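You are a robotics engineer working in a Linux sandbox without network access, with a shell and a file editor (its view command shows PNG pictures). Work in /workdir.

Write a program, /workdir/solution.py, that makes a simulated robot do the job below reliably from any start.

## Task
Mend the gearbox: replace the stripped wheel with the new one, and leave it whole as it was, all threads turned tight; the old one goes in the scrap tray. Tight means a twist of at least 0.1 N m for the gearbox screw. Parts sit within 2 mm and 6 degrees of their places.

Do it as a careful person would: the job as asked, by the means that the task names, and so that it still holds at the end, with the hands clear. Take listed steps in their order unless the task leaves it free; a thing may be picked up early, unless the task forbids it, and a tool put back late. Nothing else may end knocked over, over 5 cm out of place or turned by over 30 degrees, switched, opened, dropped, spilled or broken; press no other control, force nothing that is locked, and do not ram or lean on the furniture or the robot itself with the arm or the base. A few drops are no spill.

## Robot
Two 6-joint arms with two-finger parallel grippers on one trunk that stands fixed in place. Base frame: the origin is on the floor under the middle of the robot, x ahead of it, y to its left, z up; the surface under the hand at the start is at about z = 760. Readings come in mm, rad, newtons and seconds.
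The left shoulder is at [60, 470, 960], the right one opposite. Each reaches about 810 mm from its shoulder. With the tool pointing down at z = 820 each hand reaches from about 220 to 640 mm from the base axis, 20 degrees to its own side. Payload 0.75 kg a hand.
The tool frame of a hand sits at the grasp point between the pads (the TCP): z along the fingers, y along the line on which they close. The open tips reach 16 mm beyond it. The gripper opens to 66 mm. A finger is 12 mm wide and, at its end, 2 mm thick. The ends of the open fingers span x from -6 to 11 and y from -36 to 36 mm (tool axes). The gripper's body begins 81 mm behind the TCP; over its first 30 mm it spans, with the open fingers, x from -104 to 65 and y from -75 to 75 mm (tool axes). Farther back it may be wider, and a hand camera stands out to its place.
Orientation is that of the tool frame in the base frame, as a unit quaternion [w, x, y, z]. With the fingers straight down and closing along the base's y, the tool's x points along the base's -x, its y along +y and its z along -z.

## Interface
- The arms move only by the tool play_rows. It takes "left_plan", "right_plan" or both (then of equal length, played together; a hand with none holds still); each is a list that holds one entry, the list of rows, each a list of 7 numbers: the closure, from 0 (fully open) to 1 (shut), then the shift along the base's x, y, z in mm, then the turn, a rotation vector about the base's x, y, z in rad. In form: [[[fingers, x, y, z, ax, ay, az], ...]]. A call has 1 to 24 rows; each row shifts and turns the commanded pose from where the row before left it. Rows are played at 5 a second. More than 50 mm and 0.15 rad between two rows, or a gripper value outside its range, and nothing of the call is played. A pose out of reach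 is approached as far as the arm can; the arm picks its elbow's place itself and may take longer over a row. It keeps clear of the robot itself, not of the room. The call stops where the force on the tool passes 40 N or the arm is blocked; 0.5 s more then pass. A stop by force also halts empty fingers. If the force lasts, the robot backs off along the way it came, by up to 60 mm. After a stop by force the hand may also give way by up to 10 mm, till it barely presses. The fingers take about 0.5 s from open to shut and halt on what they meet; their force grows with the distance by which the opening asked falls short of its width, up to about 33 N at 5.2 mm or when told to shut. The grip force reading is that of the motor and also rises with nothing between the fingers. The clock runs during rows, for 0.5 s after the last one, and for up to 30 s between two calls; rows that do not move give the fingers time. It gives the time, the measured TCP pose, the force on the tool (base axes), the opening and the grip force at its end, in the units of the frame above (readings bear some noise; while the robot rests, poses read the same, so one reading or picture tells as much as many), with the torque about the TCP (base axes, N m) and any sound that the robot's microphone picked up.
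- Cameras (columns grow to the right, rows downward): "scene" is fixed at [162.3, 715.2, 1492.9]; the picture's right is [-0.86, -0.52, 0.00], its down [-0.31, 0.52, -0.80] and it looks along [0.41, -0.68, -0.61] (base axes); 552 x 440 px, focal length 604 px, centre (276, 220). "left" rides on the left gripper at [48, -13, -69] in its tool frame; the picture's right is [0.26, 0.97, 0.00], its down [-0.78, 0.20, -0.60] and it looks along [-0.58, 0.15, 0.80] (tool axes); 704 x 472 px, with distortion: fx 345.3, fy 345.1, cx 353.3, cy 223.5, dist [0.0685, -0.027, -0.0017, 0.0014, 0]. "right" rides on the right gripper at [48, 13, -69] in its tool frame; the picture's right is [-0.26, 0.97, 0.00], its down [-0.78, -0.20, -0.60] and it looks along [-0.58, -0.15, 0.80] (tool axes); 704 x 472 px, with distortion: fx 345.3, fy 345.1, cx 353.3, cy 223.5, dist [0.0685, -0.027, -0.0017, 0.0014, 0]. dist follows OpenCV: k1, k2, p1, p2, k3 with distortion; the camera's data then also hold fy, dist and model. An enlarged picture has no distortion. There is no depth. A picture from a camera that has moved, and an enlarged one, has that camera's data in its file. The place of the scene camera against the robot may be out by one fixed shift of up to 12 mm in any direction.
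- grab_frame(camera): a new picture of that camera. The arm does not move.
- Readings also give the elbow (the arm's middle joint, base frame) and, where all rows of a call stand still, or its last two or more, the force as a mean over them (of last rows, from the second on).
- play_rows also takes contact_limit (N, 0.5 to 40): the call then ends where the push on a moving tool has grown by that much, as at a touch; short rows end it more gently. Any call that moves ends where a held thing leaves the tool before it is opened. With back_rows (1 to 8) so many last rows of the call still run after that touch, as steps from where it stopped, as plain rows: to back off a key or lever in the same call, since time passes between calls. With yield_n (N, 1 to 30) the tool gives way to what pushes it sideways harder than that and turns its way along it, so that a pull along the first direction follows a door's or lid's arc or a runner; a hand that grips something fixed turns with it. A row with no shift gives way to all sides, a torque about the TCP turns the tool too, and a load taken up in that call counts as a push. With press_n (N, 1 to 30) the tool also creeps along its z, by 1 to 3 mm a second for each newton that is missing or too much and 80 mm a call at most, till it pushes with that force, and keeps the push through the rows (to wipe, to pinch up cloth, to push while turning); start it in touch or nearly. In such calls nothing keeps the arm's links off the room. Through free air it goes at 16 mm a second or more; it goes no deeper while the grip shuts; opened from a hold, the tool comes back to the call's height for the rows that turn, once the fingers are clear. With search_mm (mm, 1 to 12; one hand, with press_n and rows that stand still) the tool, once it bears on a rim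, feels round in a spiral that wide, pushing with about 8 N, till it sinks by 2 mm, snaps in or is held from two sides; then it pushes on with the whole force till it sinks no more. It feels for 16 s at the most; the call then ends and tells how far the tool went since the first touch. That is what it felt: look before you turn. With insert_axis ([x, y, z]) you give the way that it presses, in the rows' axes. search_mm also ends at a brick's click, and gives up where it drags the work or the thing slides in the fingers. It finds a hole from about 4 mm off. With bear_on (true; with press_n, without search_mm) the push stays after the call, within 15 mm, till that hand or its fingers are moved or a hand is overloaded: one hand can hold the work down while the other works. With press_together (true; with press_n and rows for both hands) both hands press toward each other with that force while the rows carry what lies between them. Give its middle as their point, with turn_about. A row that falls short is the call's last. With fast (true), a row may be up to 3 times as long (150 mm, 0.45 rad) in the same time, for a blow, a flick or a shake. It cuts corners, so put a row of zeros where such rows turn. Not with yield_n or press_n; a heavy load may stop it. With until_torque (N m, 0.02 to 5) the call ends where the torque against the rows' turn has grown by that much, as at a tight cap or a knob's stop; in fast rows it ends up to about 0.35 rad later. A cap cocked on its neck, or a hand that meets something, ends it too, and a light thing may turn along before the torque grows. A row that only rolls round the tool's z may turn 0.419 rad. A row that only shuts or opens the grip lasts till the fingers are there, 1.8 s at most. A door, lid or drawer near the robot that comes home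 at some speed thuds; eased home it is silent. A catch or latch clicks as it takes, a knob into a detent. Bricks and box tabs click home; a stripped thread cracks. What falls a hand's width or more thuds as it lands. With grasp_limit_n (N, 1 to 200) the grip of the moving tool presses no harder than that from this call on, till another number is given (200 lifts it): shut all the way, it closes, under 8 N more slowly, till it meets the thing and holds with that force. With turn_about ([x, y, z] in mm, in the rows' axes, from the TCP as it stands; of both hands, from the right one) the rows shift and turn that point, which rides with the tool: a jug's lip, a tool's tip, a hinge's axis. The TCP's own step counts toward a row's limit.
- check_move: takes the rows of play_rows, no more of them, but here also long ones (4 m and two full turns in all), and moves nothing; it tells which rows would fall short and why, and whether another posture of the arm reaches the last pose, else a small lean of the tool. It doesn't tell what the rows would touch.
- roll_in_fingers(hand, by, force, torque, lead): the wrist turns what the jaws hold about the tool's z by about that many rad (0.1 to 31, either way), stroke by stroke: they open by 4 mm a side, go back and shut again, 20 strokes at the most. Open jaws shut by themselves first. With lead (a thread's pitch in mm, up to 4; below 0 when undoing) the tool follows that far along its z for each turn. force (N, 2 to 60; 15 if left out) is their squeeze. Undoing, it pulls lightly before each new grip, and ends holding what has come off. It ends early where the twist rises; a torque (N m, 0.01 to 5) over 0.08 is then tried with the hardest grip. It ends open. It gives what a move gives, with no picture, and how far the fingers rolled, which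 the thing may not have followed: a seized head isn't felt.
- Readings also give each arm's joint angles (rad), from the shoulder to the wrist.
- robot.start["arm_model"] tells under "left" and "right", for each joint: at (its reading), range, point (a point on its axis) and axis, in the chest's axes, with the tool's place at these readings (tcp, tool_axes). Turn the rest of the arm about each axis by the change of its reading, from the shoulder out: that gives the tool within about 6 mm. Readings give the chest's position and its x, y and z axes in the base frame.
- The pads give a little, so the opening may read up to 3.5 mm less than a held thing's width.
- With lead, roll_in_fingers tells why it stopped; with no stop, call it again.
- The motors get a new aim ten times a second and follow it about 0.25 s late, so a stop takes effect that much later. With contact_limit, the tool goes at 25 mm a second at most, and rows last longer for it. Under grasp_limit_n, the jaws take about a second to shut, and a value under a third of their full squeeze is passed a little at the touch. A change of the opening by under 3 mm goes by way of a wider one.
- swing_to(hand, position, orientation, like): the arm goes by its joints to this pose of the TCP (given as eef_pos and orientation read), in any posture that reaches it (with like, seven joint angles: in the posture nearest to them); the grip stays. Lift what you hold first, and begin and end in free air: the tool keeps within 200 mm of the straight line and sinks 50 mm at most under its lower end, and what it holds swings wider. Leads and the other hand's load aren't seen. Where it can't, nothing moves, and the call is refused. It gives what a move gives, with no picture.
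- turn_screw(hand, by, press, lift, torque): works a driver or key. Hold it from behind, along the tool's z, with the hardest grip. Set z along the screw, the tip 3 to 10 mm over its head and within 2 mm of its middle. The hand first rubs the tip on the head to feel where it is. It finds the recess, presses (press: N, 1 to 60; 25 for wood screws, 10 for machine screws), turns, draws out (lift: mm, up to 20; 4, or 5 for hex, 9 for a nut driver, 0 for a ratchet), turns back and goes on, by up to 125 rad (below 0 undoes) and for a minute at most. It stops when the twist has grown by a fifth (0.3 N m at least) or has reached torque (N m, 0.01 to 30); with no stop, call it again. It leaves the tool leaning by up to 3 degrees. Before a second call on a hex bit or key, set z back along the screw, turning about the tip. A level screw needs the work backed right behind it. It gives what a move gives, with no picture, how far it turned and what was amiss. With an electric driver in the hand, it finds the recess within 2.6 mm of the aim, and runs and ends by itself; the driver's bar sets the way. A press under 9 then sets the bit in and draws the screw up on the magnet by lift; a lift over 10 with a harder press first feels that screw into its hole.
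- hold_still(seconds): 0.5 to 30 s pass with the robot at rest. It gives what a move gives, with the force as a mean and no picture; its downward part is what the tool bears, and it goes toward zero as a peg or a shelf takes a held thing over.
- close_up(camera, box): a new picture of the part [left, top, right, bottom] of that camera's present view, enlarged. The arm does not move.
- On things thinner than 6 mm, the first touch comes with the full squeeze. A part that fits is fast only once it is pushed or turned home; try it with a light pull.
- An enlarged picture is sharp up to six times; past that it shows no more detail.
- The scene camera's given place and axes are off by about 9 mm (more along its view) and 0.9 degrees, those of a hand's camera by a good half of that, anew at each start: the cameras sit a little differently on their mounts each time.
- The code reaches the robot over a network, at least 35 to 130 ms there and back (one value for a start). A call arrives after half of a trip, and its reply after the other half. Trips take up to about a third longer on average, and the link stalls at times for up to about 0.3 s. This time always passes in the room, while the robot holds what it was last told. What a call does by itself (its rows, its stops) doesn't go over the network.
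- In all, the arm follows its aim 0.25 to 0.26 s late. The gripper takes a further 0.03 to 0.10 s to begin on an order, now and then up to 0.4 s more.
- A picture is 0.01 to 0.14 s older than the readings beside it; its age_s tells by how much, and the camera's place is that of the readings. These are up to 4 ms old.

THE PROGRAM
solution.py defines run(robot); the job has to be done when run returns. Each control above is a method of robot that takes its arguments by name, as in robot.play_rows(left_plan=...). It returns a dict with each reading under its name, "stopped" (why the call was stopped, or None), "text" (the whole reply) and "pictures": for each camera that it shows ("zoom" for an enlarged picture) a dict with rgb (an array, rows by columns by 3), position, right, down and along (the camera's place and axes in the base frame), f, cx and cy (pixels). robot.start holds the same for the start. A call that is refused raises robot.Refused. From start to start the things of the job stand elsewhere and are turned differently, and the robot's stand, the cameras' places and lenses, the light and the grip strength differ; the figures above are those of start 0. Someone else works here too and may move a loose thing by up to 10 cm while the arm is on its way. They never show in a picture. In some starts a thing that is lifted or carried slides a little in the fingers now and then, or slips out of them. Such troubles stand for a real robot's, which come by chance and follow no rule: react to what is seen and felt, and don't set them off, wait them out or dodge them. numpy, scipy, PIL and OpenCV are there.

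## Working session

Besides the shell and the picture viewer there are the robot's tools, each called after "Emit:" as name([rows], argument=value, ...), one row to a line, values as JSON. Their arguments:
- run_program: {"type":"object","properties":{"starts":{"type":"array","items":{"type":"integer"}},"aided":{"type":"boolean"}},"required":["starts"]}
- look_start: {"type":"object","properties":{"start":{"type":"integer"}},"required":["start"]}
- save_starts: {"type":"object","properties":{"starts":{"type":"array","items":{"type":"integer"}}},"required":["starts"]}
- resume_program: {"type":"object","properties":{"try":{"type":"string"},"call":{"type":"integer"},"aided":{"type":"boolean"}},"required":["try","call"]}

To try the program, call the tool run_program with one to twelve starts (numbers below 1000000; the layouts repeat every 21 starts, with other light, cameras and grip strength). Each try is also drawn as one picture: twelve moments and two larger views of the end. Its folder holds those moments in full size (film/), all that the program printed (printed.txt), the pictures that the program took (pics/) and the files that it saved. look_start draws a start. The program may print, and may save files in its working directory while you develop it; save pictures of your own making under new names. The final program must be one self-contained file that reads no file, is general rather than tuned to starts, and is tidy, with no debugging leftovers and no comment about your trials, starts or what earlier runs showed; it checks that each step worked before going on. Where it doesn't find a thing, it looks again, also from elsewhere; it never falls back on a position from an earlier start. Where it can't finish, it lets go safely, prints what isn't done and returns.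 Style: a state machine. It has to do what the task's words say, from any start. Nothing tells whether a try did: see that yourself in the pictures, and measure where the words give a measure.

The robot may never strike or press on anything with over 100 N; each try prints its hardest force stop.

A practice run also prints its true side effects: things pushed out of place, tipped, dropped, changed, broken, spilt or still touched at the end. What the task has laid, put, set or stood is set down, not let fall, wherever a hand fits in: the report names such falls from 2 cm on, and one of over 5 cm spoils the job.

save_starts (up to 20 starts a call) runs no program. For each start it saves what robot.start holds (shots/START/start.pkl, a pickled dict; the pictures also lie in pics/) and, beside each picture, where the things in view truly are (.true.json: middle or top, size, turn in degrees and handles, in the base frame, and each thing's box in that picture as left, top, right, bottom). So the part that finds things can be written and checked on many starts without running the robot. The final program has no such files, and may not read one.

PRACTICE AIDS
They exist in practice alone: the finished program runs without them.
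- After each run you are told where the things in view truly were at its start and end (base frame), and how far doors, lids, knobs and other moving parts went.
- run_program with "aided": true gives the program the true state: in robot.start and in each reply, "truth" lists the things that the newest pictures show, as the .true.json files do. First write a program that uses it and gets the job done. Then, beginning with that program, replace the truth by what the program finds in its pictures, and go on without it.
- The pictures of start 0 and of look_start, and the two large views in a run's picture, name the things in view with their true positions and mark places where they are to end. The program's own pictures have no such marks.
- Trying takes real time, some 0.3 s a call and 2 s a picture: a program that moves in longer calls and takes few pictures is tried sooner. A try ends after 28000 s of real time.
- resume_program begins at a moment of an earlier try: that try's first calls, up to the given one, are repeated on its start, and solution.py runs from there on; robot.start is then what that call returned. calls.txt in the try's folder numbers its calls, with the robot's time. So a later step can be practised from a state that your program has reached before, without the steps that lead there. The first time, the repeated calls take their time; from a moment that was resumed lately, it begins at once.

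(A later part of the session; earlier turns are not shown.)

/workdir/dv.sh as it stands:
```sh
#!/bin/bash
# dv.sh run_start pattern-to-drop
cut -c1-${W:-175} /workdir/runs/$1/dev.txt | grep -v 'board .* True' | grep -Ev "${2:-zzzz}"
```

Emit:
run_program(starts=[126,127,128,129,130,132,133,134,135,138,139,143], aided=true)

```text
start 126: the program ran to its end; ended at 766 s after 443 calls; force stops 0; side effects: none; picture: runs/049_start126/film.png
truly, at the start (base frame, mm): wheel middle [479.0, 178.0, 786.0], turned 69.0 degrees; gearbox cover middle [405.0, -10.0, 824.0], turned -125.0 degrees; gearbox screw middle [437.0, 35.0, 812.0], turned -90.0 degrees; gearbox screw middle [374.0, -55.0, 812.0], turned -90.0 degrees; scrap top [500.0, -280.0, 776.0], turned -90.0 degrees; yellow stubby screwdriver middle [375.0, -261.0, 820.0], turned 96.0 degrees; spare wiper motor middle [423.0, -69.0, 802.0], turned -90.0 degrees; gearbox kit board middle [445.0, -30.0, 784.0], turned -90.0 degrees; scrap tray middle [500.0, -280.0, 785.0], turned -90.0 degrees; red motor switch middle [638.0, -261.0, 878.0], turned to 12.0 degrees (shut -12.0, open 12.0); black switch box middle [638.0, -260.0, 865.0], turned -90.0 degrees; red battery lead middle [693.0, -100.0, 880.0]
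truly, at the end (base frame, mm): wheel middle [403.0, -12.0, 800.0], turned 51.0 degrees; brass thrust ring middle [488.0, 35.0, 774.0], turned 136.0 degrees; gearbox cover middle [369.0, 120.0, 789.0], turned -125.0 degrees; gearbox screw middle [479.0, 7.0, 776.0], turned -72.0 degrees; gearbox screw middle [342.0, 73.0, 783.0], turned 61.0 degrees; stripped wheel middle [500.0, -281.0, 790.0], turned -54.0 degrees; scrap top [500.0, -280.0, 776.0], turned -90.0 degrees; yellow stubby screwdriver middle [375.0, -262.0, 820.0], turned 96.0 degrees; scrap tray middle [500.0, -280.0, 785.0], turned -90.0 degrees; red motor switch middle [638.0, -261.0, 878.0], turned to 12.0 degrees (shut -12.0, open 12.0); spare wiper motor middle [422.0, -71.0, 802.0], turned -89.0 degrees; black switch box middle [638.0, -260.0, 865.0], turned -90.0 degrees; red supply lead middle [650.0, -400.0, 861.0]; black test lead middle [669.0, -494.0, 871.0]; gearbox kit board middle [445.0, -30.0, 784.0], turned -90.0 degrees
truly, parts that move: red motor switch turns from -12 (shut) to 12 (open) degrees: 12 at the start, 12 to 12 on the way, 12 at the end; yellow pointer turns from 0 (shut) to 140 (open) degrees: 97 at the start, 97 to 97 on the way, 97 at the end
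0@0 1@33 2@211 [229] take off the cover: the cover has left the fingers
2@230 3@256 4@278 5@310 6@348 [360] fit the thrust ring: the thrust ring has left the fingers
6@361 [372] fit the thrust ring: the thrust ring lies where the left hand cannot take it
6@373 [380] fit the thrust ring: the thrust ring lies where the left hand cannot take it
6@381 [388] fit the thrust ring: the thrust ring lies where the left hand cannot take it
6@389 [396] fit the thrust ring: the thrust ring lies where the left hand cannot take it
6@397 [415] fit the thrust ring: the fingers missed the thrust ring
6@416 [439] fit the thrust ring: the left hand does not get down to its place
[440] Not done: fit the thrust ring; fit the cover; turn the screws tight; take the hands away
[443] END t 766 cpu 113

start 127: the program ran to its end; ended at 1237 s after 778 calls; force stops 1, the hardest at 40 N; side effects: gb driver is still touched; picture: runs/049_start127/film.png
truly, at the start (base frame, mm): wheel middle [407.0, 101.0, 786.0], turned 125.0 degrees; gearbox cover middle [405.0, -60.0, 824.0], turned -125.0 degrees; gearbox screw middle [437.0, -15.0, 812.0], turned -90.0 degrees; gearbox screw middle [374.0, -105.0, 812.0], turned -90.0 degrees; scrap top [500.0, -330.0, 776.0], turned -90.0 degrees; yellow stubby screwdriver middle [375.0, -311.0, 820.0], turned 96.0 degrees; spare wiper motor middle [423.0, -119.0, 802.0], turned -90.0 degrees; scrap tray middle [500.0, -330.0, 785.0], turned -90.0 degrees; red motor switch middle [638.0, -310.0, 878.0], turned to 12.0 degrees (shut -12.0, open 12.0); black switch box middle [638.0, -310.0, 865.0], turned -90.0 degrees; gearbox kit board middle [445.0, -80.0, 784.0], turned -90.0 degrees; red supply lead middle [650.0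, -450.0, 861.0]; red battery lead middle [693.0, -150.0, 880.0]; red crocodile clip middle [759.0, -178.0, 963.0], turned -85.0 degrees; black battery lead middle [751.0, -327.0, 895.0]; yellow pointer middle [737.0, -440.0, 901.0], turned to 97.0 degrees (shut 0.0, open 140.0)
truly, at the end (base frame, mm): gearbox cover middle [406.0, -56.0, 824.0], turned -125.0 degrees; gearbox screw middle [437.0, -12.0, 812.0], turned -162.0 degrees; gearbox screw middle [373.0, -102.0, 811.0], turned 104.0 degrees; stripped wheel middle [498.0, -330.0, 790.0], turned -52.0 degrees; scrap top [500.0, -329.0, 776.0], turned -90.0 degrees; yellow stubby screwdriver middle [372.0, -99.0, 864.0], turned -162.0 degrees; spare wiper motor middle [423.0, -116.0, 802.0], turned -90.0 degrees; gearbox kit board middle [445.0, -79.0, 784.0], turned -90.0 degrees; scrap tray middle [500.0, -329.0, 785.0], turned -90.0 degrees; red battery lead middle [693.0, -150.0, 880.0]; red motor switch middle [638.0, -310.0, 878.0], turned to 12.0 degrees (shut -12.0, open 12.0); black switch box middle [638.0, -310.0, 865.0], turned -90.0 degrees; red crocodile clip middle [759.0, -178.0, 963.0], turned -85.0 degrees; lead battery middle [793.0, -181.0, 908.0], turned -85.0 degrees; black battery lead middle [751.0, -327.0, 895.0]; red supply lead middle [650.0, -450.0, 861.0]
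truly, parts that move: red motor switch turns from -12 (shut) to 12 (open) degrees: 12 at the start, 12 to 12 on the way, 12 at the end; yellow pointer turns from 0 (shut) to 140 (open) degrees: 97 at the start, 97 to 97 on the way, 97 at the end
0@0 1@33 2@187 3@217 4@240 5@270 6@304 7@328 8@355 [527] TIGHT right lean 0 weak [-80.0, -108.0, -111.0, -116.0] full -162.0
[712] TIGHT right lean 0 weak [-179.0, 158.0, 158.0, 155.0] full 118.0
9@712 [715] The gearbox is mended.
[715] places ['(-2.1,3.4,0.0)', '(0.1,2.7,0.0)']
[778] DRIVER right lean 0 ('y', 118.0) [(0.16, 117.0), (0.23, 117.0), (0.13, 117.0), (-0.01, 117.0), (0.2, 117.0), (0.58, 117.0), (0.84, 113.0), (0.92, 109.0), (1.04, 104.0)]
[778] END t 1237 cpu 82

start 128: the program ran to its end; ended at 1309 s after 788 calls; force stops 0; side effects: gb driver is still touched; picture: runs/049_start128/film.png
truly, at the start (base frame, mm): wheel middle [447.0, 164.0, 786.0], turned 82.0 degrees; gearbox cover middle [455.0, -60.0, 824.0], turned -125.0 degrees; gearbox screw middle [424.0, -105.0, 812.0], turned -90.0 degrees; scrap top [550.0, -330.0, 776.0], turned -90.0 degrees; yellow stubby screwdriver middle [425.0, -311.0, 820.0], turned 96.0 degrees; gearbox kit board middle [495.0, -80.0, 784.0], turned -90.0 degrees; spare wiper motor middle [473.0, -119.0, 802.0], turned -90.0 degrees; scrap tray middle [550.0, -330.0, 785.0], turned -90.0 degrees; red motor switch middle [688.0, -311.0, 878.0], turned to 12.0 degrees (shut -12.0, open 12.0); black switch box middle [688.0, -310.0, 865.0], turned -90.0 degrees
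truly, at the end (base frame, mm): gearbox cover middle [456.0, -56.0, 824.0], turned -125.0 degrees; gearbox screw middle [487.0, -12.0, 812.0], turned 158.0 degrees; gearbox screw middle [423.0, -102.0, 811.0], turned -67.0 degrees; stripped wheel middle [549.0, -331.0, 790.0], turned -47.0 degrees; scrap top [550.0, -330.0, 776.0], turned -90.0 degrees; yellow stubby screwdriver middle [421.0, -102.0, 864.0], turned -162.0 degrees; spare wiper motor middle [473.0, -116.0, 802.0], turned -90.0 degrees; gearbox kit board middle [495.0, -80.0, 784.0], turned -90.0 degrees; scrap tray middle [550.0, -330.0, 785.0], turned -90.0 degrees; red battery lead middle [743.0, -150.0, 880.0]; red motor switch middle [688.0, -311.0, 878.0], turned to 12.0 degrees (shut -12.0, open 12.0); black switch box middle [688.0, -310.0, 865.0], turned -90.0 degrees; red crocodile clip middle [808.0, -178.0, 963.0], turned -85.0 degrees; lead battery middle [843.0, -181.0, 908.0], turned -85.0 degrees; black battery lead middle [801.0, -327.0, 895.0]; red supply lead middle [700.0, -450.0, 861.0]
truly, parts that move: red motor switch turns from -12 (shut) to 12 (open) degrees: 12 at the start, 12 to 12 on the way, 12 at the end; yellow pointer turns from 0 (shut) to 140 (open) degrees: 97 at the start, 97 to 97 on the way, 97 at the end
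0@0 1@33 2@187 3@221 4@242 5@273 6@308 7@332 8@365 [538] TIGHT right lean 9 weak [-176.0, 175.0, 174.0, 174.0] full 158.0
[729] TIGHT right lean 0 weak [43.0, 6.0, 2.0, 2.0] full -46.0
9@729 [732] The gearbox is mended.
[732] places ['(0.9,3.2,0.0)', '(0.4,2.7,0.0)']
[788] DRIVER right lean 0 ('y', -46.0) [(0.15, -46.0), (0.09, -46.0), (0.1, -46.0), (0.12, -46.0), (0.51, -46.0), (0.82, -51.0), (0.9, -56.0), (0.95, -62.0), (1.05, -67.0)]
[788] END t 1309 cpu 88

start 129: the program ran to its end; ended at 1316 s after 843 calls; force stops 0; side effects: gb driver is still touched; picture: runs/049_start129/film.png
truly, at the start (base frame, mm): wheel middle [361.0, 225.0, 786.0], turned 8.0 degrees; gearbox cover middle [355.0, 90.0, 824.0], turned -125.0 degrees; gearbox screw middle [387.0, 135.0, 812.0], turned -90.0 degrees; gearbox screw middle [324.0, 45.0, 812.0], turned -90.0 degrees; scrap top [450.0, -180.0, 776.0], turned -90.0 degrees; yellow stubby screwdriver middle [325.0, -161.0, 820.0], turned 96.0 degrees; spare wiper motor middle [373.0, 31.0, 802.0], turned -90.0 degrees; scrap tray middle [450.0, -180.0, 785.0], turned -90.0 degrees; gearbox kit board middle [395.0, 70.0, 784.0], turned -90.0 degrees; red motor switch middle [588.0, -161.0, 878.0], turned to 12.0 degrees (shut -12.0, open 12.0); black switch box middle [588.0, -160.0, 865.0], turned -90.0 degrees; red battery lead middle [643.0, 0.0, 880.0]; gearbox leaflet middle [677.0, 352.0, 893.0], turned -91.0 degrees; red supply lead middle [600.0, -300.0, 861.0]; red crocodile clip middle [709.0, -28.0, 963.0], turned -85.0 degrees
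truly, at the end (base frame, mm): gearbox cover middle [354.0, 88.0, 824.0], turned -126.0 degrees; gearbox screw middle [386.0, 133.0, 812.0], turned 124.0 degrees; gearbox screw middle [323.0, 43.0, 811.0], turned -101.0 degrees; stripped wheel middle [446.0, -184.0, 790.0], turned -64.0 degrees; scrap top [450.0, -181.0, 776.0], turned -90.0 degrees; yellow stubby screwdriver middle [322.0, 41.0, 864.0], turned -111.0 degrees; spare wiper motor middle [373.0, 29.0, 802.0], turned -90.0 degrees; gearbox kit board middle [395.0, 69.0, 784.0], turned -90.0 degrees; scrap tray middle [450.0, -181.0, 785.0], turned -90.0 degrees; red battery lead middle [643.0, 0.0, 880.0]; red motor switch middle [588.0, -161.0, 878.0], turned to 12.0 degrees (shut -12.0, open 12.0); black switch box middle [588.0, -160.0, 865.0], turned -90.0 degrees; red crocodile clip middle [709.0, -28.0, 963.0], turned -85.0 degrees; gearbox leaflet middle [677.0, 352.0, 893.0], turned -91.0 degrees; lead battery middle [743.0, -31.0, 908.0], turned -85.0 degrees; black battery lead middle [701.0, -177.0, 895.0]
truly, parts that move: red motor switch turns from -12 (shut) to 12 (open) degrees: 12 at the start, 12 to 12 on the way, 12 at the end; yellow pointer turns from 0 (shut) to 140 (open) degrees: 97 at the start, 97 to 97 on the way, 97 at the end
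0@0 1@33 2@242 3@273 4@295 5@325 6@357 7@381 8@407 [611] TIGHT left lean 0 weak [-135.0, -176.0, 180.0, 178.0] full 123.0
[809] TIGHT left lean 0 weak [6.0, -29.0, -32.0, -33.0] full -87.0
9@809 [812] The gearbox is mended.
[812] places ['(0.1,-0.6,0.0)', '(-0.3,-2.3,0.0)']
[843] DRIVER left lean 0 ('y', -87.0) [(0.16, -86.0), (0.17, -86.0), (0.77, -90.0), (0.84, -95.0), (0.96, -101.0)]
[843] END t 1316 cpu 83

start 130: the program ran to its end; ended at 1413 s after 875 calls; force stops 0; side effects: gb driver is still touched; picture: runs/049_start130/film.png
truly, at the start (base frame, mm): wheel middle [480.0, 292.0, 786.0], turned 99.0 degrees; gearbox cover middle [355.0, 40.0, 824.0], turned -125.0 degrees; gearbox screw middle [387.0, 85.0, 812.0], turned -90.0 degrees; gearbox screw middle [324.0, -5.0, 812.0], turned -90.0 degrees; scrap top [450.0, -230.0, 776.0], turned -90.0 degrees; yellow stubby screwdriver middle [325.0, -211.0, 820.0], turned 96.0 degrees; spare wiper motor middle [373.0, -19.0, 802.0], turned -90.0 degrees; gearbox kit board middle [395.0, 20.0, 784.0], turned -90.0 degrees; scrap tray middle [450.0, -230.0, 785.0], turned -90.0 degrees; red motor switch middle [588.0, -211.0, 878.0], turned to 12.0 degrees (shut -12.0, open 12.0); black switch box middle [588.0, -210.0, 865.0], turned -90.0 degrees; red battery lead middle [643.0, -50.0, 880.0]; red crocodile clip middle [709.0, -78.0, 963.0], turned -85.0 degrees
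truly, at the end (base frame, mm): gearbox cover middle [356.0, 40.0, 824.0], turned -126.0 degrees; gearbox screw middle [388.0, 85.0, 812.0], turned -31.0 degrees; gearbox screw middle [324.0, -4.0, 811.0], turned 132.0 degrees; stripped wheel middle [449.0, -233.0, 790.0], turned 16.0 degrees; scrap top [450.0, -231.0, 776.0], turned -90.0 degrees; yellow stubby screwdriver middle [321.0, -5.0, 864.0], turned -143.0 degrees; spare wiper motor middle [373.0, -19.0, 802.0], turned -91.0 degrees; gearbox kit board middle [395.0, 20.0, 784.0], turned -90.0 degrees; scrap tray middle [450.0, -231.0, 785.0], turned -90.0 degrees; red battery lead middle [643.0, -50.0, 880.0]; red motor switch middle [588.0, -211.0, 878.0], turned to 12.0 degrees (shut -12.0, open 12.0); black switch box middle [588.0, -210.0, 865.0], turned -90.0 degrees; red crocodile clip middle [709.0, -78.0, 963.0], turned -85.0 degrees; gearbox leaflet middle [660.0, 303.0, 893.0], turned -92.0 degrees; lead battery middle [743.0, -81.0, 908.0], turned -85.0 degrees; black battery lead middle [701.0, -227.0, 895.0]
truly, parts that move: red motor switch turns from -12 (shut) to 12 (open) degrees: 12 at the start, 12 to 12 on the way, 12 at the end; yellow pointer turns from 0 (shut) to 140 (open) degrees: 97 at the start, 97 to 97 on the way, 97 at the end
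0@0 1@33 2@211 3@239 4@261 drop stripped wheel (58.6,-164.6,75.0) [282] put the stripped wheel in the scrap tray: the stripped wheel has left the fingers
4@283 5@377 6@410 7@435 8@460 [664] TIGHT left lean 0 weak [28.0, 16.0, 16.0, 14.0] full -32.0
[822] TIGHT right lean 0 weak [-105.0, -154.0, -157.0, -160.0] full 153.0
9@822 [825] The gearbox is mended.
[825] places ['(0.9,-1.4,0.0)', '(1.0,0.8,0.0)']
[875] DRIVER right lean 0 ('y', 153.0) [(0.14, 153.0), (0.13, 153.0), (0.09, 153.0), (0.17, 153.0), (0.21, 153.0), (0.74, 149.0), (0.82, 143.0), (0.94, 138.0), (0.97, 132.0)]
[875] END t 1413 cpu 159

start 132: the program ran to its end; ended at 1481 s after 873 calls; force stops 0; side effects: gb driver is still touched; picture: runs/049_start132/film.png
truly, at the start (base frame, mm): wheel middle [448.0, 145.0, 786.0], turned -11.0 degrees; gearbox cover middle [455.0, -60.0, 824.0], turned -125.0 degrees; gearbox screw middle [424.0, -105.0, 812.0], turned -90.0 degrees; scrap top [550.0, -330.0, 776.0], turned -90.0 degrees; gearbox kit board middle [495.0, -80.0, 784.0], turned -90.0 degrees; spare wiper motor middle [473.0, -119.0, 802.0], turned -90.0 degrees; yellow stubby screwdriver middle [425.0, -311.0, 820.0], turned 96.0 degrees; scrap tray middle [550.0, -330.0, 785.0], turned -90.0 degrees
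truly, at the end (base frame, mm): gearbox cover middle [456.0, -56.0, 824.0], turned -126.0 degrees; gearbox screw middle [487.0, -12.0, 812.0], turned 34.0 degrees; gearbox screw middle [424.0, -102.0, 811.0], turned 140.0 degrees; stripped wheel middle [550.0, -330.0, 790.0], turned -49.0 degrees; scrap top [550.0, -329.0, 776.0], turned -90.0 degrees; yellow stubby screwdriver middle [421.0, -103.0, 864.0], turned -138.0 degrees; spare wiper motor middle [473.0, -116.0, 802.0], turned -90.0 degrees; gearbox kit board middle [496.0, -79.0, 784.0], turned -90.0 degrees; scrap tray middle [550.0, -329.0, 785.0], turned -90.0 degrees; red battery lead middle [743.0, -150.0, 880.0]; red motor switch middle [688.0, -311.0, 878.0], turned to 12.0 degrees (shut -12.0, open 12.0); black switch box middle [688.0, -310.0, 865.0], turned -90.0 degrees; red crocodile clip middle [808.0, -178.0, 963.0], turned -85.0 degrees; lead battery middle [843.0, -181.0, 908.0], turned -85.0 degrees; black battery lead middle [801.0, -327.0, 895.0]; red supply lead middle [700.0, -450.0, 861.0]
truly, parts that move: red motor switch turns from -12 (shut) to 12 (open) degrees: 12 at the start, 12 to 12 on the way, 12 at the end; yellow pointer turns from 0 (shut) to 140 (open) degrees: 97 at the start, 97 to 97 on the way, 97 at the end
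0@0 1@33 2@204 3@238 4@260 5@290 drop new wheel (-4.0,67.6,73.4) [309] fit the new wheel: the new wheel has left the fingers
5@310 6@366 7@420 8@446 [618] TIGHT right lean 11 weak [117.0, 69.0, 66.0, 66.0] full 34.0
[833] TIGHT right lean 0 weak [-154.0, -162.0, -162.0, -162.0] full 147.0
9@833 [836] The gearbox is mended.
[836] places ['(1.0,2.9,0.0)', '(1.1,3.6,0.0)']
[873] DRIVER right lean 0 ('y', 147.0) [(0.13, 147.0), (0.05, 147.0), (0.07, 147.0), (0.14, 147.0), (0.14, 147.0), (0.95, 146.0), (1.02, 140.0)]
[873] END t 1480 cpu 104

start 133: the program ran to its end; ended at 713 s after 426 calls; force stops 0; side effects: none; picture: runs/049_start133/film.png
truly, at the start (base frame, mm): wheel middle [456.0, 226.0, 786.0], turned -26.0 degrees; gearbox cover middle [405.0, 40.0, 824.0], turned -125.0 degrees; gearbox screw middle [437.0, 85.0, 812.0], turned -90.0 degrees; gearbox screw middle [374.0, -5.0, 812.0], turned -90.0 degrees; scrap top [500.0, -230.0, 776.0], turned -90.0 degrees; yellow stubby screwdriver middle [375.0, -211.0, 820.0], turned 96.0 degrees; spare wiper motor middle [423.0, -19.0, 802.0], turned -90.0 degrees; gearbox kit board middle [445.0, 20.0, 784.0], turned -90.0 degrees; scrap tray middle [500.0, -230.0, 785.0], turned -90.0 degrees; red motor switch middle [638.0, -210.0, 878.0], turned to 12.0 degrees (shut -12.0, open 12.0); black switch box middle [638.0, -210.0, 865.0], turned -90.0 degrees; red battery lead middle [693.0, -50.0, 880.0]; red supply lead middle [650.0, -350.0, 861.0]; red crocodile clip middle [759.0, -78.0, 963.0], turned -85.0 degrees; gearbox leaflet middle [730.0, 313.0, 893.0], turned -88.0 degrees
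truly, at the end (base frame, mm): wheel middle [405.0, 42.0, 800.0], turned -63.0 degrees; brass thrust ring middle [419.0, 64.0, 808.0], turned -96.0 degrees; gearbox cover middle [363.0, 173.0, 789.0], turned -102.0 degrees; gearbox screw middle [351.0, 119.0, 780.0], turned 5.0 degrees; stripped wheel middle [499.0, -232.0, 790.0], turned -57.0 degrees; scrap top [500.0, -230.0, 776.0], turned -90.0 degrees; yellow stubby screwdriver middle [375.0, -212.0, 820.0], turned 96.0 degrees; scrap tray middle [500.0, -230.0, 785.0], turned -90.0 degrees; red supply lead middle [650.0, -350.0, 861.0]; red motor switch middle [638.0, -210.0, 878.0], turned to 12.0 degrees (shut -12.0, open 12.0); black switch box middle [638.0, -210.0, 865.0], turned -90.0 degrees; black test lead middle [669.0, -443.0, 871.0]; spare wiper motor middle [423.0, -17.0, 802.0], turned -90.0 degrees; black crocodile clip middle [717.0, -395.0, 886.0], turned -90.0 degrees; yellow pointer middle [737.0, -340.0, 901.0], turned to 97.0 degrees (shut 0.0, open 140.0); gearbox kit board middle [445.0, 20.0, 784.0], turned -90.0 degrees
truly, parts that move: red motor switch turns from -12 (shut) to 12 (open) degrees: 12 at the start, 12 to 12 on the way, 12 at the end; yellow pointer turns from 0 (shut) to 140 (open) degrees: 97 at the start, 97 to 97 on the way, 97 at the end
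0@0 1@33 2@200 3@229 4@250 5@281 6@314 [335] fit the thrust ring: the left hand does not get down to its place
6@336 drop thrust ring (8.4,24.6,74.5) [354] fit the thrust ring: the thrust ring has left the fingers
6@355 [367] fit the thrust ring: the left hand does not get down to its place
6@368 [378] fit the thrust ring: the left hand does not get down to its place
6@379 [389] fit the thrust ring: the left hand does not get down to its place
6@390 [400] fit the thrust ring: the left hand does not get down to its place
6@401 [422] fit the thrust ring: the left hand does not get down to its place
[423] Not done: fit the thrust ring; fit the cover; turn the screws tight; take the hands away
[426] END t 713 cpu 101

start 134: the program ran to its end; ended at 1315 s after 851 calls; force stops 0; side effects: gb driver is still touched; picture: runs/049_start134/film.png
truly, at the start (base frame, mm): wheel middle [503.0, 286.0, 786.0], turned -73.0 degrees; gearbox cover middle [405.0, 90.0, 824.0], turned -125.0 degrees; gearbox screw middle [437.0, 135.0, 812.0], turned -90.0 degrees; gearbox screw middle [374.0, 45.0, 812.0], turned -90.0 degrees; scrap top [500.0, -180.0, 776.0], turned -90.0 degrees; yellow stubby screwdriver middle [374.0, -161.0, 820.0], turned 95.0 degrees; spare wiper motor middle [423.0, 31.0, 802.0], turned -90.0 degrees; gearbox kit board middle [445.0, 70.0, 784.0], turned -90.0 degrees; scrap tray middle [500.0, -180.0, 785.0], turned -90.0 degrees; red motor switch middle [638.0, -160.0, 878.0], turned to 12.0 degrees (shut -12.0, open 12.0); black switch box middle [638.0, -160.0, 865.0], turned -90.0 degrees; red battery lead middle [693.0, 0.0, 880.0]; red supply lead middle [650.0, -300.0, 861.0]; red crocodile clip middle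 [759.0, -28.0, 963.0], turned -85.0 degrees; black battery lead middle [751.0, -177.0, 895.0]
truly, at the end (base frame, mm): gearbox cover middle [406.0, 88.0, 824.0], turned -125.0 degrees; gearbox screw middle [438.0, 134.0, 812.0], turned 114.0 degrees; gearbox screw middle [374.0, 44.0, 811.0], turned 149.0 degrees; stripped wheel middle [499.0, -183.0, 790.0], turned -57.0 degrees; scrap top [500.0, -181.0, 776.0], turned -90.0 degrees; yellow stubby screwdriver middle [371.0, 39.0, 864.0], turned -148.0 degrees; spare wiper motor middle [424.0, 29.0, 802.0], turned -91.0 degrees; gearbox kit board middle [446.0, 69.0, 784.0], turned -90.0 degrees; scrap tray middle [500.0, -181.0, 785.0], turned -90.0 degrees; red battery lead middle [693.0, 0.0, 880.0]; red motor switch middle [638.0, -160.0, 878.0], turned to 12.0 degrees (shut -12.0, open 12.0); black switch box middle [638.0, -160.0, 865.0], turned -90.0 degrees; red crocodile clip middle [759.0, -28.0, 963.0], turned -85.0 degrees; lead battery middle [793.0, -31.0, 908.0], turned -85.0 degrees; black battery lead middle [751.0, -177.0, 895.0]; red supply lead middle [650.0, -300.0, 861.0]
truly, parts that move: red motor switch turns from -12 (shut) to 12 (open) degrees: 12 at the start, 12 to 12 on the way, 12 at the end; yellow pointer turns from 0 (shut) to 140 (open) degrees: 97 at the start, 97 to 97 on the way, 97 at the end
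0@0 1@33 2@234 3@263 4@286 5@318 6@349 7@372 8@398 [602] TIGHT left lean 0 weak [-166.0, 163.0, 160.0, 157.0] full 113.0
[809] TIGHT left lean 0 weak [-132.0, -147.0, -149.0, -149.0] full 172.0
9@809 [812] The gearbox is mended.
[812] places ['(0.7,-0.5,0.0)', '(1.0,-1.8,0.0)']
[851] DRIVER left lean 5 ('y', 172.0) [(0.11, 172.0), (0.09, 172.0), (0.15, 172.0), (0.63, 170.0), (0.77, 164.0), (0.82, 159.0), (0.92, 153.0), (0.96, 149.0)]
[851] END t 1315 cpu 86

start 135: the program ran to its end; ended at 1572 s after 954 calls; force stops 0; side effects: gb driver is still touched; picture: runs/049_start135/film.png
truly, at the start (base frame, mm): wheel middle [492.0, 333.0, 786.0], turned 55.0 degrees; gearbox cover middle [405.0, 40.0, 824.0], turned -125.0 degrees; gearbox screw middle [437.0, 85.0, 812.0], turned -90.0 degrees; gearbox screw middle [374.0, -5.0, 812.0], turned -90.0 degrees; scrap top [500.0, -230.0, 776.0], turned -90.0 degrees; yellow stubby screwdriver middle [375.0, -211.0, 820.0], turned 96.0 degrees; spare wiper motor middle [423.0, -19.0, 802.0], turned -90.0 degrees; scrap tray middle [500.0, -230.0, 785.0], turned -90.0 degrees; gearbox kit board middle [445.0, 20.0, 784.0], turned -90.0 degrees; red motor switch middle [638.0, -210.0, 878.0], turned to 12.0 degrees (shut -12.0, open 12.0); black switch box middle [638.0, -210.0, 865.0], turned -90.0 degrees; red battery lead middle [693.0, -50.0, 880.0]; red supply lead middle [650.0, -350.0, 861.0]; red crocodile clip middle [759.0, -78.0, 963.0], turned -85.0 degrees
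truly, at the end (base frame, mm): gearbox cover middle [406.0, 41.0, 824.0], turned -126.0 degrees; gearbox screw middle [438.0, 86.0, 812.0], turned -50.0 degrees; gearbox screw middle [374.0, -3.0, 811.0], turned 174.0 degrees; stripped wheel middle [498.0, -231.0, 790.0], turned -59.0 degrees; scrap top [501.0, -230.0, 776.0], turned -90.0 degrees; yellow stubby screwdriver middle [372.0, 0.0, 864.0], turned -177.0 degrees; spare wiper motor middle [424.0, -18.0, 802.0], turned -90.0 degrees; gearbox kit board middle [446.0, 20.0, 784.0], turned -90.0 degrees; scrap tray middle [501.0, -230.0, 785.0], turned -90.0 degrees; red battery lead middle [693.0, -50.0, 880.0]; red motor switch middle [638.0, -210.0, 878.0], turned to 12.0 degrees (shut -12.0, open 12.0); black switch box middle [638.0, -210.0, 865.0], turned -90.0 degrees; red crocodile clip middle [759.0, -78.0, 963.0], turned -85.0 degrees; lead battery middle [793.0, -81.0, 908.0], turned -85.0 degrees; gearbox leaflet middle [702.0, 321.0, 893.0], turned -91.0 degrees; black battery lead middle [751.0, -227.0, 895.0]
truly, parts that move: red motor switch turns from -12 (shut) to 12 (open) degrees: 12 at the start, 12 to 12 on the way, 12 at the end; yellow pointer turns from 0 (shut) to 140 (open) degrees: 97 at the start, 97 to 97 on the way, 97 at the end
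0@0 1@33 2@215 drop cover (-14.5,51.5,72.6) [237] take off the cover: the cover has left the fingers
2@238 3@266 drop thrust ring (6.9,10.0,73.4) [280] take off the thrust ring: the thrust ring has left the fingers
3@281 4@309 5@340 6@380 7@406 8@434 [649] TIGHT left lean 0 weak [-7.0, -14.0, -18.0, -20.0] full -51.0
[872] TIGHT right lean 0 weak [-118.0, -127.0, -129.0, -129.0] full -153.0
9@872 [875] The gearbox is mended.
[875] places ['(0.5,0.4,0.0)', '(1.6,1.7,0.0)']
[954] DRIVER right lean 0 ('y', -153.0) [(0.13, -153.0), (0.2, -153.0), (0.55, -155.0), (0.64, -161.0), (0.71, -166.0), (0.8, -172.0), (0.84, -177.0), (0.94, 179.0), (0.98, 174.0)]
[954] END t 1572 cpu 112

start 138: the program ran to its end; ended at 1358 s after 839 calls; force stops 0; side effects: none; picture: runs/049_start138/film.png
truly, at the start (base frame, mm): wheel middle [322.0, 283.0, 786.0], turned 146.0 degrees; gearbox cover middle [355.0, 90.0, 824.0], turned -125.0 degrees; gearbox screw middle [387.0, 135.0, 812.0], turned -90.0 degrees; gearbox screw middle [324.0, 45.0, 812.0], turned -90.0 degrees; scrap top [450.0, -180.0, 776.0], turned -90.0 degrees; yellow stubby screwdriver middle [325.0, -161.0, 820.0], turned 96.0 degrees; spare wiper motor middle [373.0, 31.0, 802.0], turned -90.0 degrees; gearbox kit board middle [395.0, 70.0, 784.0], turned -90.0 degrees; scrap tray middle [450.0, -180.0, 785.0], turned -90.0 degrees; red motor switch middle [588.0, -161.0, 878.0], turned to 12.0 degrees (shut -12.0, open 12.0); black switch box middle [588.0, -160.0, 865.0], turned -90.0 degrees; red battery lead middle [643.0, 0.0, 880.0]; red crocodile clip middle [709.0, -28.0, 963.0], turned -85.0 degrees; red supply lead middle [600.0, -300.0, 861.0]; black battery lead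 middle [701.0, -177.0, 895.0]; lead battery middle [743.0, -31.0, 908.0], turned -85.0 degrees
truly, at the end (base frame, mm): gearbox cover middle [356.0, 88.0, 824.0], turned -125.0 degrees; gearbox screw middle [387.0, 134.0, 812.0], turned 139.0 degrees; gearbox screw middle [325.0, 47.0, 818.0], turned -48.0 degrees; stripped wheel middle [446.0, -183.0, 790.0], turned -58.0 degrees; scrap top [451.0, -181.0, 776.0], turned -90.0 degrees; yellow stubby screwdriver middle [325.0, -162.0, 820.0], turned 96.0 degrees; scrap tray middle [451.0, -181.0, 785.0], turned -90.0 degrees; red supply lead middle [600.0, -300.0, 861.0]; black test lead middle [619.0, -394.0, 871.0]; red motor switch middle [588.0, -161.0, 878.0], turned to 12.0 degrees (shut -12.0, open 12.0); black switch box middle [588.0, -160.0, 865.0], turned -90.0 degrees; black crocodile clip middle [667.0, -345.0, 886.0], turned -90.0 degrees; gearbox kit board middle [396.0, 69.0, 784.0], turned -90.0 degrees; white sensor cable middle [661.0, -447.0, 872.0]; yellow pointer middle [687.0, -290.0, 901.0], turned to 97.0 degrees (shut 0.0, open 140.0); black crocodile clip middle [696.0, -322.0, 893.0], turned -90.0 degrees
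truly, parts that move: red motor switch turns from -12 (shut) to 12 (open) degrees: 12 at the start, 12 to 12 on the way, 12 at the end; yellow pointer turns from 0 (shut) to 140 (open) degrees: 97 at the start, 97 to 97 on the way, 97 at the end
0@0 1@33 2@241 [258] take off the cover: the left arm was stopped: stopped (left hand): the held thing left the tool; the commanded pose is now the measured one
2@259 3@283 4@304 drop stripped wheel (10.9,-28.9,70.0) [324] put the stripped wheel in the scrap tray: the stripped wheel has left the fingers
4@325 5@356 drop new wheel (-14.7,60.0,73.4) [375] fit the new wheel: the new wheel has left the fingers
5@376 6@427 7@451 8@478 [698] TIGHT left lean 0 weak [-167.0, 171.0, 169.0, 167.0] full 138.0
[721] turn the screws tight: the left hand does not get down to its place
8@722 [746] turn the screws tight: the left hand does not get down to its place
8@747 [771] turn the screws tight: the left hand does not get down to its place
8@772 [796] turn the screws tight: the left hand does not get down to its place
8@797 [803] turn the screws tight: two views of a screw disagree
8@804 [810] turn the screws tight: two views of a screw disagree
8@811 [835] turn the screws tight: the left hand does not get down to its place
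[836] Not done: turn the screws tight; take the hands away
[839] END t 1358 cpu 106

start 139: the program ran to its end; ended at 618 s after 333 calls; force stops 0; side effects: none; picture: runs/049_start139/film.png
truly, at the start (base frame, mm): wheel middle [365.0, 226.0, 786.0], turned 18.0 degrees; gearbox cover middle [405.0, 40.0, 824.0], turned -125.0 degrees; gearbox screw middle [437.0, 85.0, 812.0], turned -90.0 degrees; gearbox screw middle [374.0, -5.0, 812.0], turned -90.0 degrees; scrap top [500.0, -230.0, 776.0], turned -90.0 degrees; yellow stubby screwdriver middle [375.0, -211.0, 820.0], turned 96.0 degrees; spare wiper motor middle [423.0, -19.0, 802.0], turned -90.0 degrees; gearbox kit board middle [445.0, 20.0, 784.0], turned -90.0 degrees; scrap tray middle [500.0, -230.0, 785.0], turned -90.0 degrees; red motor switch middle [638.0, -210.0, 878.0], turned to 12.0 degrees (shut -12.0, open 12.0); black switch box middle [638.0, -210.0, 865.0], turned -90.0 degrees; red battery lead middle [693.0, -50.0, 880.0]; red supply lead middle [650.0, -350.0, 861.0]; red crocodile clip middle [759.0, -78.0, 963.0], turned -85.0 degrees; gearbox leaflet middle [690.0, 334.0, 893.0], turned -90.0 degrees
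truly, at the end (base frame, mm): wheel middle [365.0, 226.0, 786.0], turned 18.0 degrees; brass thrust ring middle [388.0, 63.0, 803.0], turned -84.0 degrees; gearbox cover middle [460.0, 207.0, 789.0], turned -80.0 degrees; gearbox screw middle [451.0, 260.0, 779.0], turned 46.0 degrees; gearbox screw middle [470.0, 153.0, 779.0], turned 37.0 degrees; stripped wheel middle [405.0, 42.0, 800.0], turned -84.0 degrees; scrap top [500.0, -230.0, 776.0], turned -90.0 degrees; yellow stubby screwdriver middle [375.0, -211.0, 820.0], turned 96.0 degrees; scrap tray middle [500.0, -230.0, 785.0], turned -90.0 degrees; red supply lead middle [650.0, -350.0, 861.0]; red motor switch middle [638.0, -210.0, 878.0], turned to 12.0 degrees (shut -12.0, open 12.0); black switch box middle [638.0, -210.0, 865.0], turned -90.0 degrees; black test lead middle [669.0, -443.0, 871.0]; spare wiper motor middle [423.0, -17.0, 802.0], turned -90.0 degrees; gearbox leaflet middle [690.0, 334.0, 893.0], turned -90.0 degrees; black crocodile clip middle [717.0, -395.0, 886.0], turned -90.0 degrees
truly, parts that move: red motor switch turns from -12 (shut) to 12 (open) degrees: 12 at the start, 12 to 12 on the way, 12 at the end; yellow pointer turns from 0 (shut) to 140 (open) degrees: 97 at the start, 97 to 97 on the way, 97 at the end
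0@0 1@33 2@212 3@241 drop thrust ring (-11.0,14.9,73.3) [257] take off the thrust ring: the thrust ring has left the fingers
3@258 [278] take off the thrust ring: the left hand does not get down to its place
3@279 [286] take off the thrust ring: the left hand does not get down to its place
3@287 [294] take off the thrust ring: the left hand does not get down to its place
3@295 [302] take off the thrust ring: the left hand does not get down to its place
3@303 [310] take off the thrust ring: the left hand does not get down to its place
3@311 [329] take off the thrust ring: the left hand does not get down to its place
[330] Not done: take off the thrust ring; put the stripped wheel in the scrap tray; fit the new wheel; fit the thrust ring; fit the cover; turn the screws tight; take the hands away
[333] END t 618 cpu 91

start 143: the program ran to its end; ended at 701 s after 378 calls; force stops 0; side effects: none; picture: runs/049_start143/film.png
truly, at the start (base frame, mm): wheel middle [371.0, 264.0, 786.0], turned 135.0 degrees; gearbox cover middle [355.0, 90.0, 824.0], turned -125.0 degrees; gearbox screw middle [387.0, 135.0, 812.0], turned -90.0 degrees; gearbox screw middle [324.0, 45.0, 812.0], turned -90.0 degrees; scrap top [450.0, -180.0, 776.0], turned -90.0 degrees; yellow stubby screwdriver middle [325.0, -161.0, 820.0], turned 96.0 degrees; spare wiper motor middle [373.0, 31.0, 802.0], turned -90.0 degrees; gearbox kit board middle [395.0, 70.0, 784.0], turned -90.0 degrees; scrap tray middle [450.0, -180.0, 785.0], turned -90.0 degrees; red motor switch middle [588.0, -160.0, 878.0], turned to 12.0 degrees (shut -12.0, open 12.0); black switch box middle [588.0, -160.0, 865.0], turned -90.0 degrees; red battery lead middle [643.0, 0.0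, 880.0]; gearbox leaflet middle [676.0, 376.0, 893.0], turned -86.0 degrees; red crocodile clip middle [709.0, -28.0, 963.0], turned -85.0 degrees
truly, at the end (base frame, mm): wheel middle [371.0, 264.0, 786.0], turned 136.0 degrees; brass thrust ring middle [290.0, 177.0, 774.0], turned -91.0 degrees; gearbox cover middle [313.0, 340.0, 789.0], turned -124.0 degrees; gearbox screw middle [344.0, 384.0, 779.0], turned 53.0 degrees; gearbox screw middle [281.0, 295.0, 779.0], turned -150.0 degrees; stripped wheel middle [360.0, 13.0, 822.0], turned -102.0 degrees; scrap top [450.0, -180.0, 776.0], turned -90.0 degrees; yellow stubby screwdriver middle [325.0, -162.0, 820.0], turned 96.0 degrees; scrap tray middle [450.0, -180.0, 785.0], turned -90.0 degrees; red supply lead middle [600.0, -300.0, 861.0]; black test lead middle [619.0, -393.0, 871.0]; red motor switch middle [588.0, -160.0, 878.0], turned to 12.0 degrees (shut -12.0, open 12.0); gearbox kit board middle [395.0, 70.0, 784.0], turned -90.0 degrees; black switch box middle [588.0, -160.0, 865.0], turned -90.0 degrees; black crocodile clip middle [667.0, -345.0, 886.0], turned -90.0 degrees; spare wiper motor middle [373.0, 31.0, 802.0], turned -90.0 degrees
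truly, parts that move: red motor switch turns from -12 (shut) to 12 (open) degrees: 12 at the start, 12 to 12 on the way, 12 at the end; yellow pointer turns from 0 (shut) to 140 (open) degrees: 97 at the start, 97 to 97 on the way, 97 at the end
0@0 1@33 2@227 3@255 4@279 drop stripped wheel (31.2,-84.1,74.2) [299] put the stripped wheel in the scrap tray: the stripped wheel has left the fingers
4@300 [378] too many looks
[378] END t 700 cpu 150
```

```bash
cd /workdir; for s in 126; do echo "#### $s"; W=190 ./dv.sh 049_start$s 'head|stroke|land x|ncc|rise|screw \(|fingers (left|right)|None|False \(.*dir' | sed -n '/COVER_OFF/,$p' | sed -n '1,22p;/RING_ON/,$p' | head -75; done
```

```text
#### 126
[211 396] ===== COVER_OFF
[215 401]   spot new wheel 160 (74.0,188.4,-0.0 y-0.1 t0.5) n114 s0.95 dev0.5 light T(74,188,0 y69 t0) 0.4s
[218 405]   spot new wheel 25 (74.1,188.3,-0.4 y0.1 t0.1) n112 s0.93 dev1.1 light T(74,188,0 y69 t0) 0.4s
[222 410]   spot cover 25 (0.4,1.2,33.9 y54.5 t0.6) n117 s0.73 dev0.7 dark T(1,1,34 y-125 t0) 3.4s
[222 410]   pick cover (0.4,1.2,33.9 y54.5 t0.6) lean 9.9 rel 10 room 12.7 68.1
[227 423]    down x3 miss (0.6,-0.3,1.2) lead (-0.5,-0.4,-10.5,-3.0,3.3,-0.8) F [-1.6, 1.4, 1.7] bend 0.94
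[229 425] take off the cover: the cover has left the fingers
[230 426] ===== COVER_OFF
[233 430]   spot new wheel 25 (74.4,188.2,-0.4 y-0.4 t0.4) n111 s0.93 dev1.1 light T(74,188,0 y69 t0) 0.3s
[237 435]   spot cover 25 (0.5,0.5,34.1 y53.4 t0.6) n126 s0.79 dev0.7 dark T(0,0,34 y-126 t0) 3.4s
[237 435]   pick cover (0.5,0.5,34.1 y53.4 t0.6) lean 9.8 rel 10 room 12.9 68.4
[242 448]    down x3 miss (-0.9,0.2,-0.2) lead (-0.9,-1.0,-6.8,-2.6,0.3,-2.8) F [0.9, 0.0, 3.4] bend 0.92
[244 450]   picked gap 27.1 F [-0.5, 0.6, -5.7]
[247 453]   hold cover True gap 27.1 (-34.6,129.0,77.6 y55.3 t0.5) n103 s0.81 dev0.4 step (0.6,0.1,-0.4,-0.3,0.7,-0.2) T(-35,130,76 y-125 t1)
[248 455]    down x1 miss (1.0,-1.3,0.3) lead (-0.6,-1.0,-3.5,-3.0,-0.2,-3.4) F [-0.7, -0.3, 3.3] bend 1.73
[250 457]   lowered -0.3 (-35.9,130.4,-0.3 y54.9 t0.1) F [-4.5, 5.3, 6.2] gap 27.1
[250 457]   release cover (-35.9,130.4,-0.3 y54.9 t0.1)
[256 463]   spot cover 25 (-36.4,130.7,0.2 y54.8 t0.8) n136 s0.84 dev0.8 dark T(-36,131,0 y-125 t0) 2.5s
[256 463] ===== RING_OFF
[260 470]   housing (0.7,0.7,-0.0 y55.0 t0.0) n142 s0.82 dev0.8
[260 470]   seated thrust ring True (0.9,0.7,42.1 y55.0 t0.1) n73 s0.85 dev0.4 brass T(1,0,42 y-91 t0)
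[260 470]   pick thrust ring (0.7,0.7,42.0 y55.1 t0.0) lean 10.0 rel 10 room 8.8 54.9
[348 588] ===== RING_ON
[351 591]   housing (0.6,0.6,0.0 y54.9 t0.0) n130 s0.74 dev0.7
[351 591]   seated thrust ring False (0.5,0.6,43.6 y54.9 t0.3) n36 s0.42 dev0.6 light T(55,99,0 y-83 t0)
[355 596]   spot thrust ring 25 (54.8,99.7,-0.2 y55.3 t1.0) n79 s0.92 dev1.0 brass T(55,99,0 y-83 t0) 0.4s
[355 596]   pick thrust ring (54.8,99.7,-0.2 y65.6 t1.0) lean 9.0 rel 10 room 7.2 24.2
[358 602]    down x1 miss (1.3,0.3,-0.8) lead (0.0,-0.9,-3.7,-1.5,-1.2,-4.3) F [-1.0, 1.1, 6.7] bend 1.24
[360 605] fit the thrust ring: the thrust ring has left the fingers
[361 607] ===== RING_ON
[364 609]   housing (0.5,0.5,-0.0 y54.9 t0.0) n146 s0.82 dev0.9
[364 609]   seated thrust ring False (0.5,0.4,43.6 y54.9 t0.5) n36 s0.42 dev0.6 light T(69,52,-2 y95 t20)
[368 614]   spot thrust ring 130 (70.4,50.0,2.4 y0.8 t15.7) n54 s0.73 dev1.5 brass T(69,52,-2 y95 t20) 0.7s
[372 620]   spot thrust ring 25 (69.3,51.3,3.4 y1.9 t18.8) n67 s0.83 dev1.8 brass T(69,52,-2 y95 t20) 0.5s
[372 620] fit the thrust ring: the thrust ring lies where the left hand cannot take it
[373 626] ===== RING_ON
[376 628]   housing (0.5,0.8,-0.0 y54.8 t0.0) n134 s0.77 dev0.7
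[376 628]   seated thrust ring False (0.7,1.1,43.3 y54.8 t0.9) n32 s0.37 dev1.0 light T(69,52,-2 y95 t20)
[380 634]   slant thrust ring 20 True (68.5,51.7,3.4 y133.0 t20.7) dir -24 n76 s0.88 dev0.1 brass T(69,52,-2 y95 t20) 2.8s
[380 634] fit the thrust ring: the thrust ring lies where the left hand cannot take it
[381 642] ===== RING_ON
[384 646]   housing (0.4,0.7,-0.0 y54.9 t0.0) n145 s0.82 dev1.3
[384 646]   seated thrust ring False (0.5,0.7,43.2 y54.9 t0.4) n29 s0.34 dev0.5 light T(69,52,-2 y95 t20)
[388 651]   slant thrust ring 20 True (68.3,51.8,4.2 y-162.0 t21.0) dir -24 n75 s0.86 dev0.1 brass T(69,52,-2 y95 t20) 2.6s
[388 651] fit the thrust ring: the thrust ring lies where the left hand cannot take it
[389 659] ===== RING_ON
[392 663]   housing (0.5,0.5,0.0 y54.9 t0.0) n137 s0.79 dev0.6
[392 663]   seated thrust ring False (0.5,0.5,43.6 y54.9 t0.4) n33 s0.39 dev0.6 light T(69,52,-2 y95 t20)
[396 668]   slant thrust ring 20 True (68.3,52.0,4.5 y-119.4 t21.4) dir -27 n78 s0.91 dev0.2 brass T(69,52,-2 y95 t20) 2.6s
[396 668] fit the thrust ring: the thrust ring lies where the left hand cannot take it
[397 677] ===== RING_ON
[400 680]   housing (0.1,1.0,-0.0 y54.8 t0.0) n138 s0.78 dev1.5
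[400 680]   seated thrust ring False (0.2,1.0,43.3 y54.8 t0.9) n31 s0.36 dev0.7 light T(69,52,-2 y95 t20)
[404 686]   slant thrust ring 20 True (68.5,50.0,3.7 y-70.1 t24.3) dir 70 n72 s0.84 dev0.2 brass T(69,52,-2 y95 t20) 3.0s
[404 686]   pick thrust ring (68.5,50.0,3.7 y-70.1 t24.3) lean 16.8 rel 8 room 5.6 17.2
[414 712]    down x8 miss (-0.3,3.1,-2.2) lead (8.5,20.0,-2.6,-0.7,-6.2,-1.0) F [-1.2, 1.6, 15.9] bend 0.85
[415 713] fit the thrust ring: the fingers missed the thrust ring
[416 714] ===== RING_ON
[420 719]   housing (0.7,0.6,0.0 y54.8 t0.0) n127 s0.77 dev0.8
[420 719]   seated thrust ring False (0.7,0.6,41.8 y54.8 t0.6) n33 s0.38 dev0.4 light T(82,45,0 y136 t0)
[424 724]   slant thrust ring 20 True (82.7,44.2,-2.3 y-82.2 t2.2) dir 63 n74 s0.88 dev0.1 brass T(82,45,0 y136 t0) 3.2s
[424 724]   pick thrust ring (82.7,44.2,-2.3 y63.5 t2.2) lean 13.3 rel 13 room 1.5 -2.2
[439 758]    down x12 miss (-2.3,-1.7,-4.1) lead (1.9,4.6,-5.5,-3.7,-0.7,-2.1) F [-2.3, 8.5, 20.4] bend 0.89
[439 758] fit the thrust ring: the left hand does not get down to its place
[440 759] Not done: fit the thrust ring; fit the cover; turn the screws tight; take the hands away
[443 766] END t 766 cpu 113
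```

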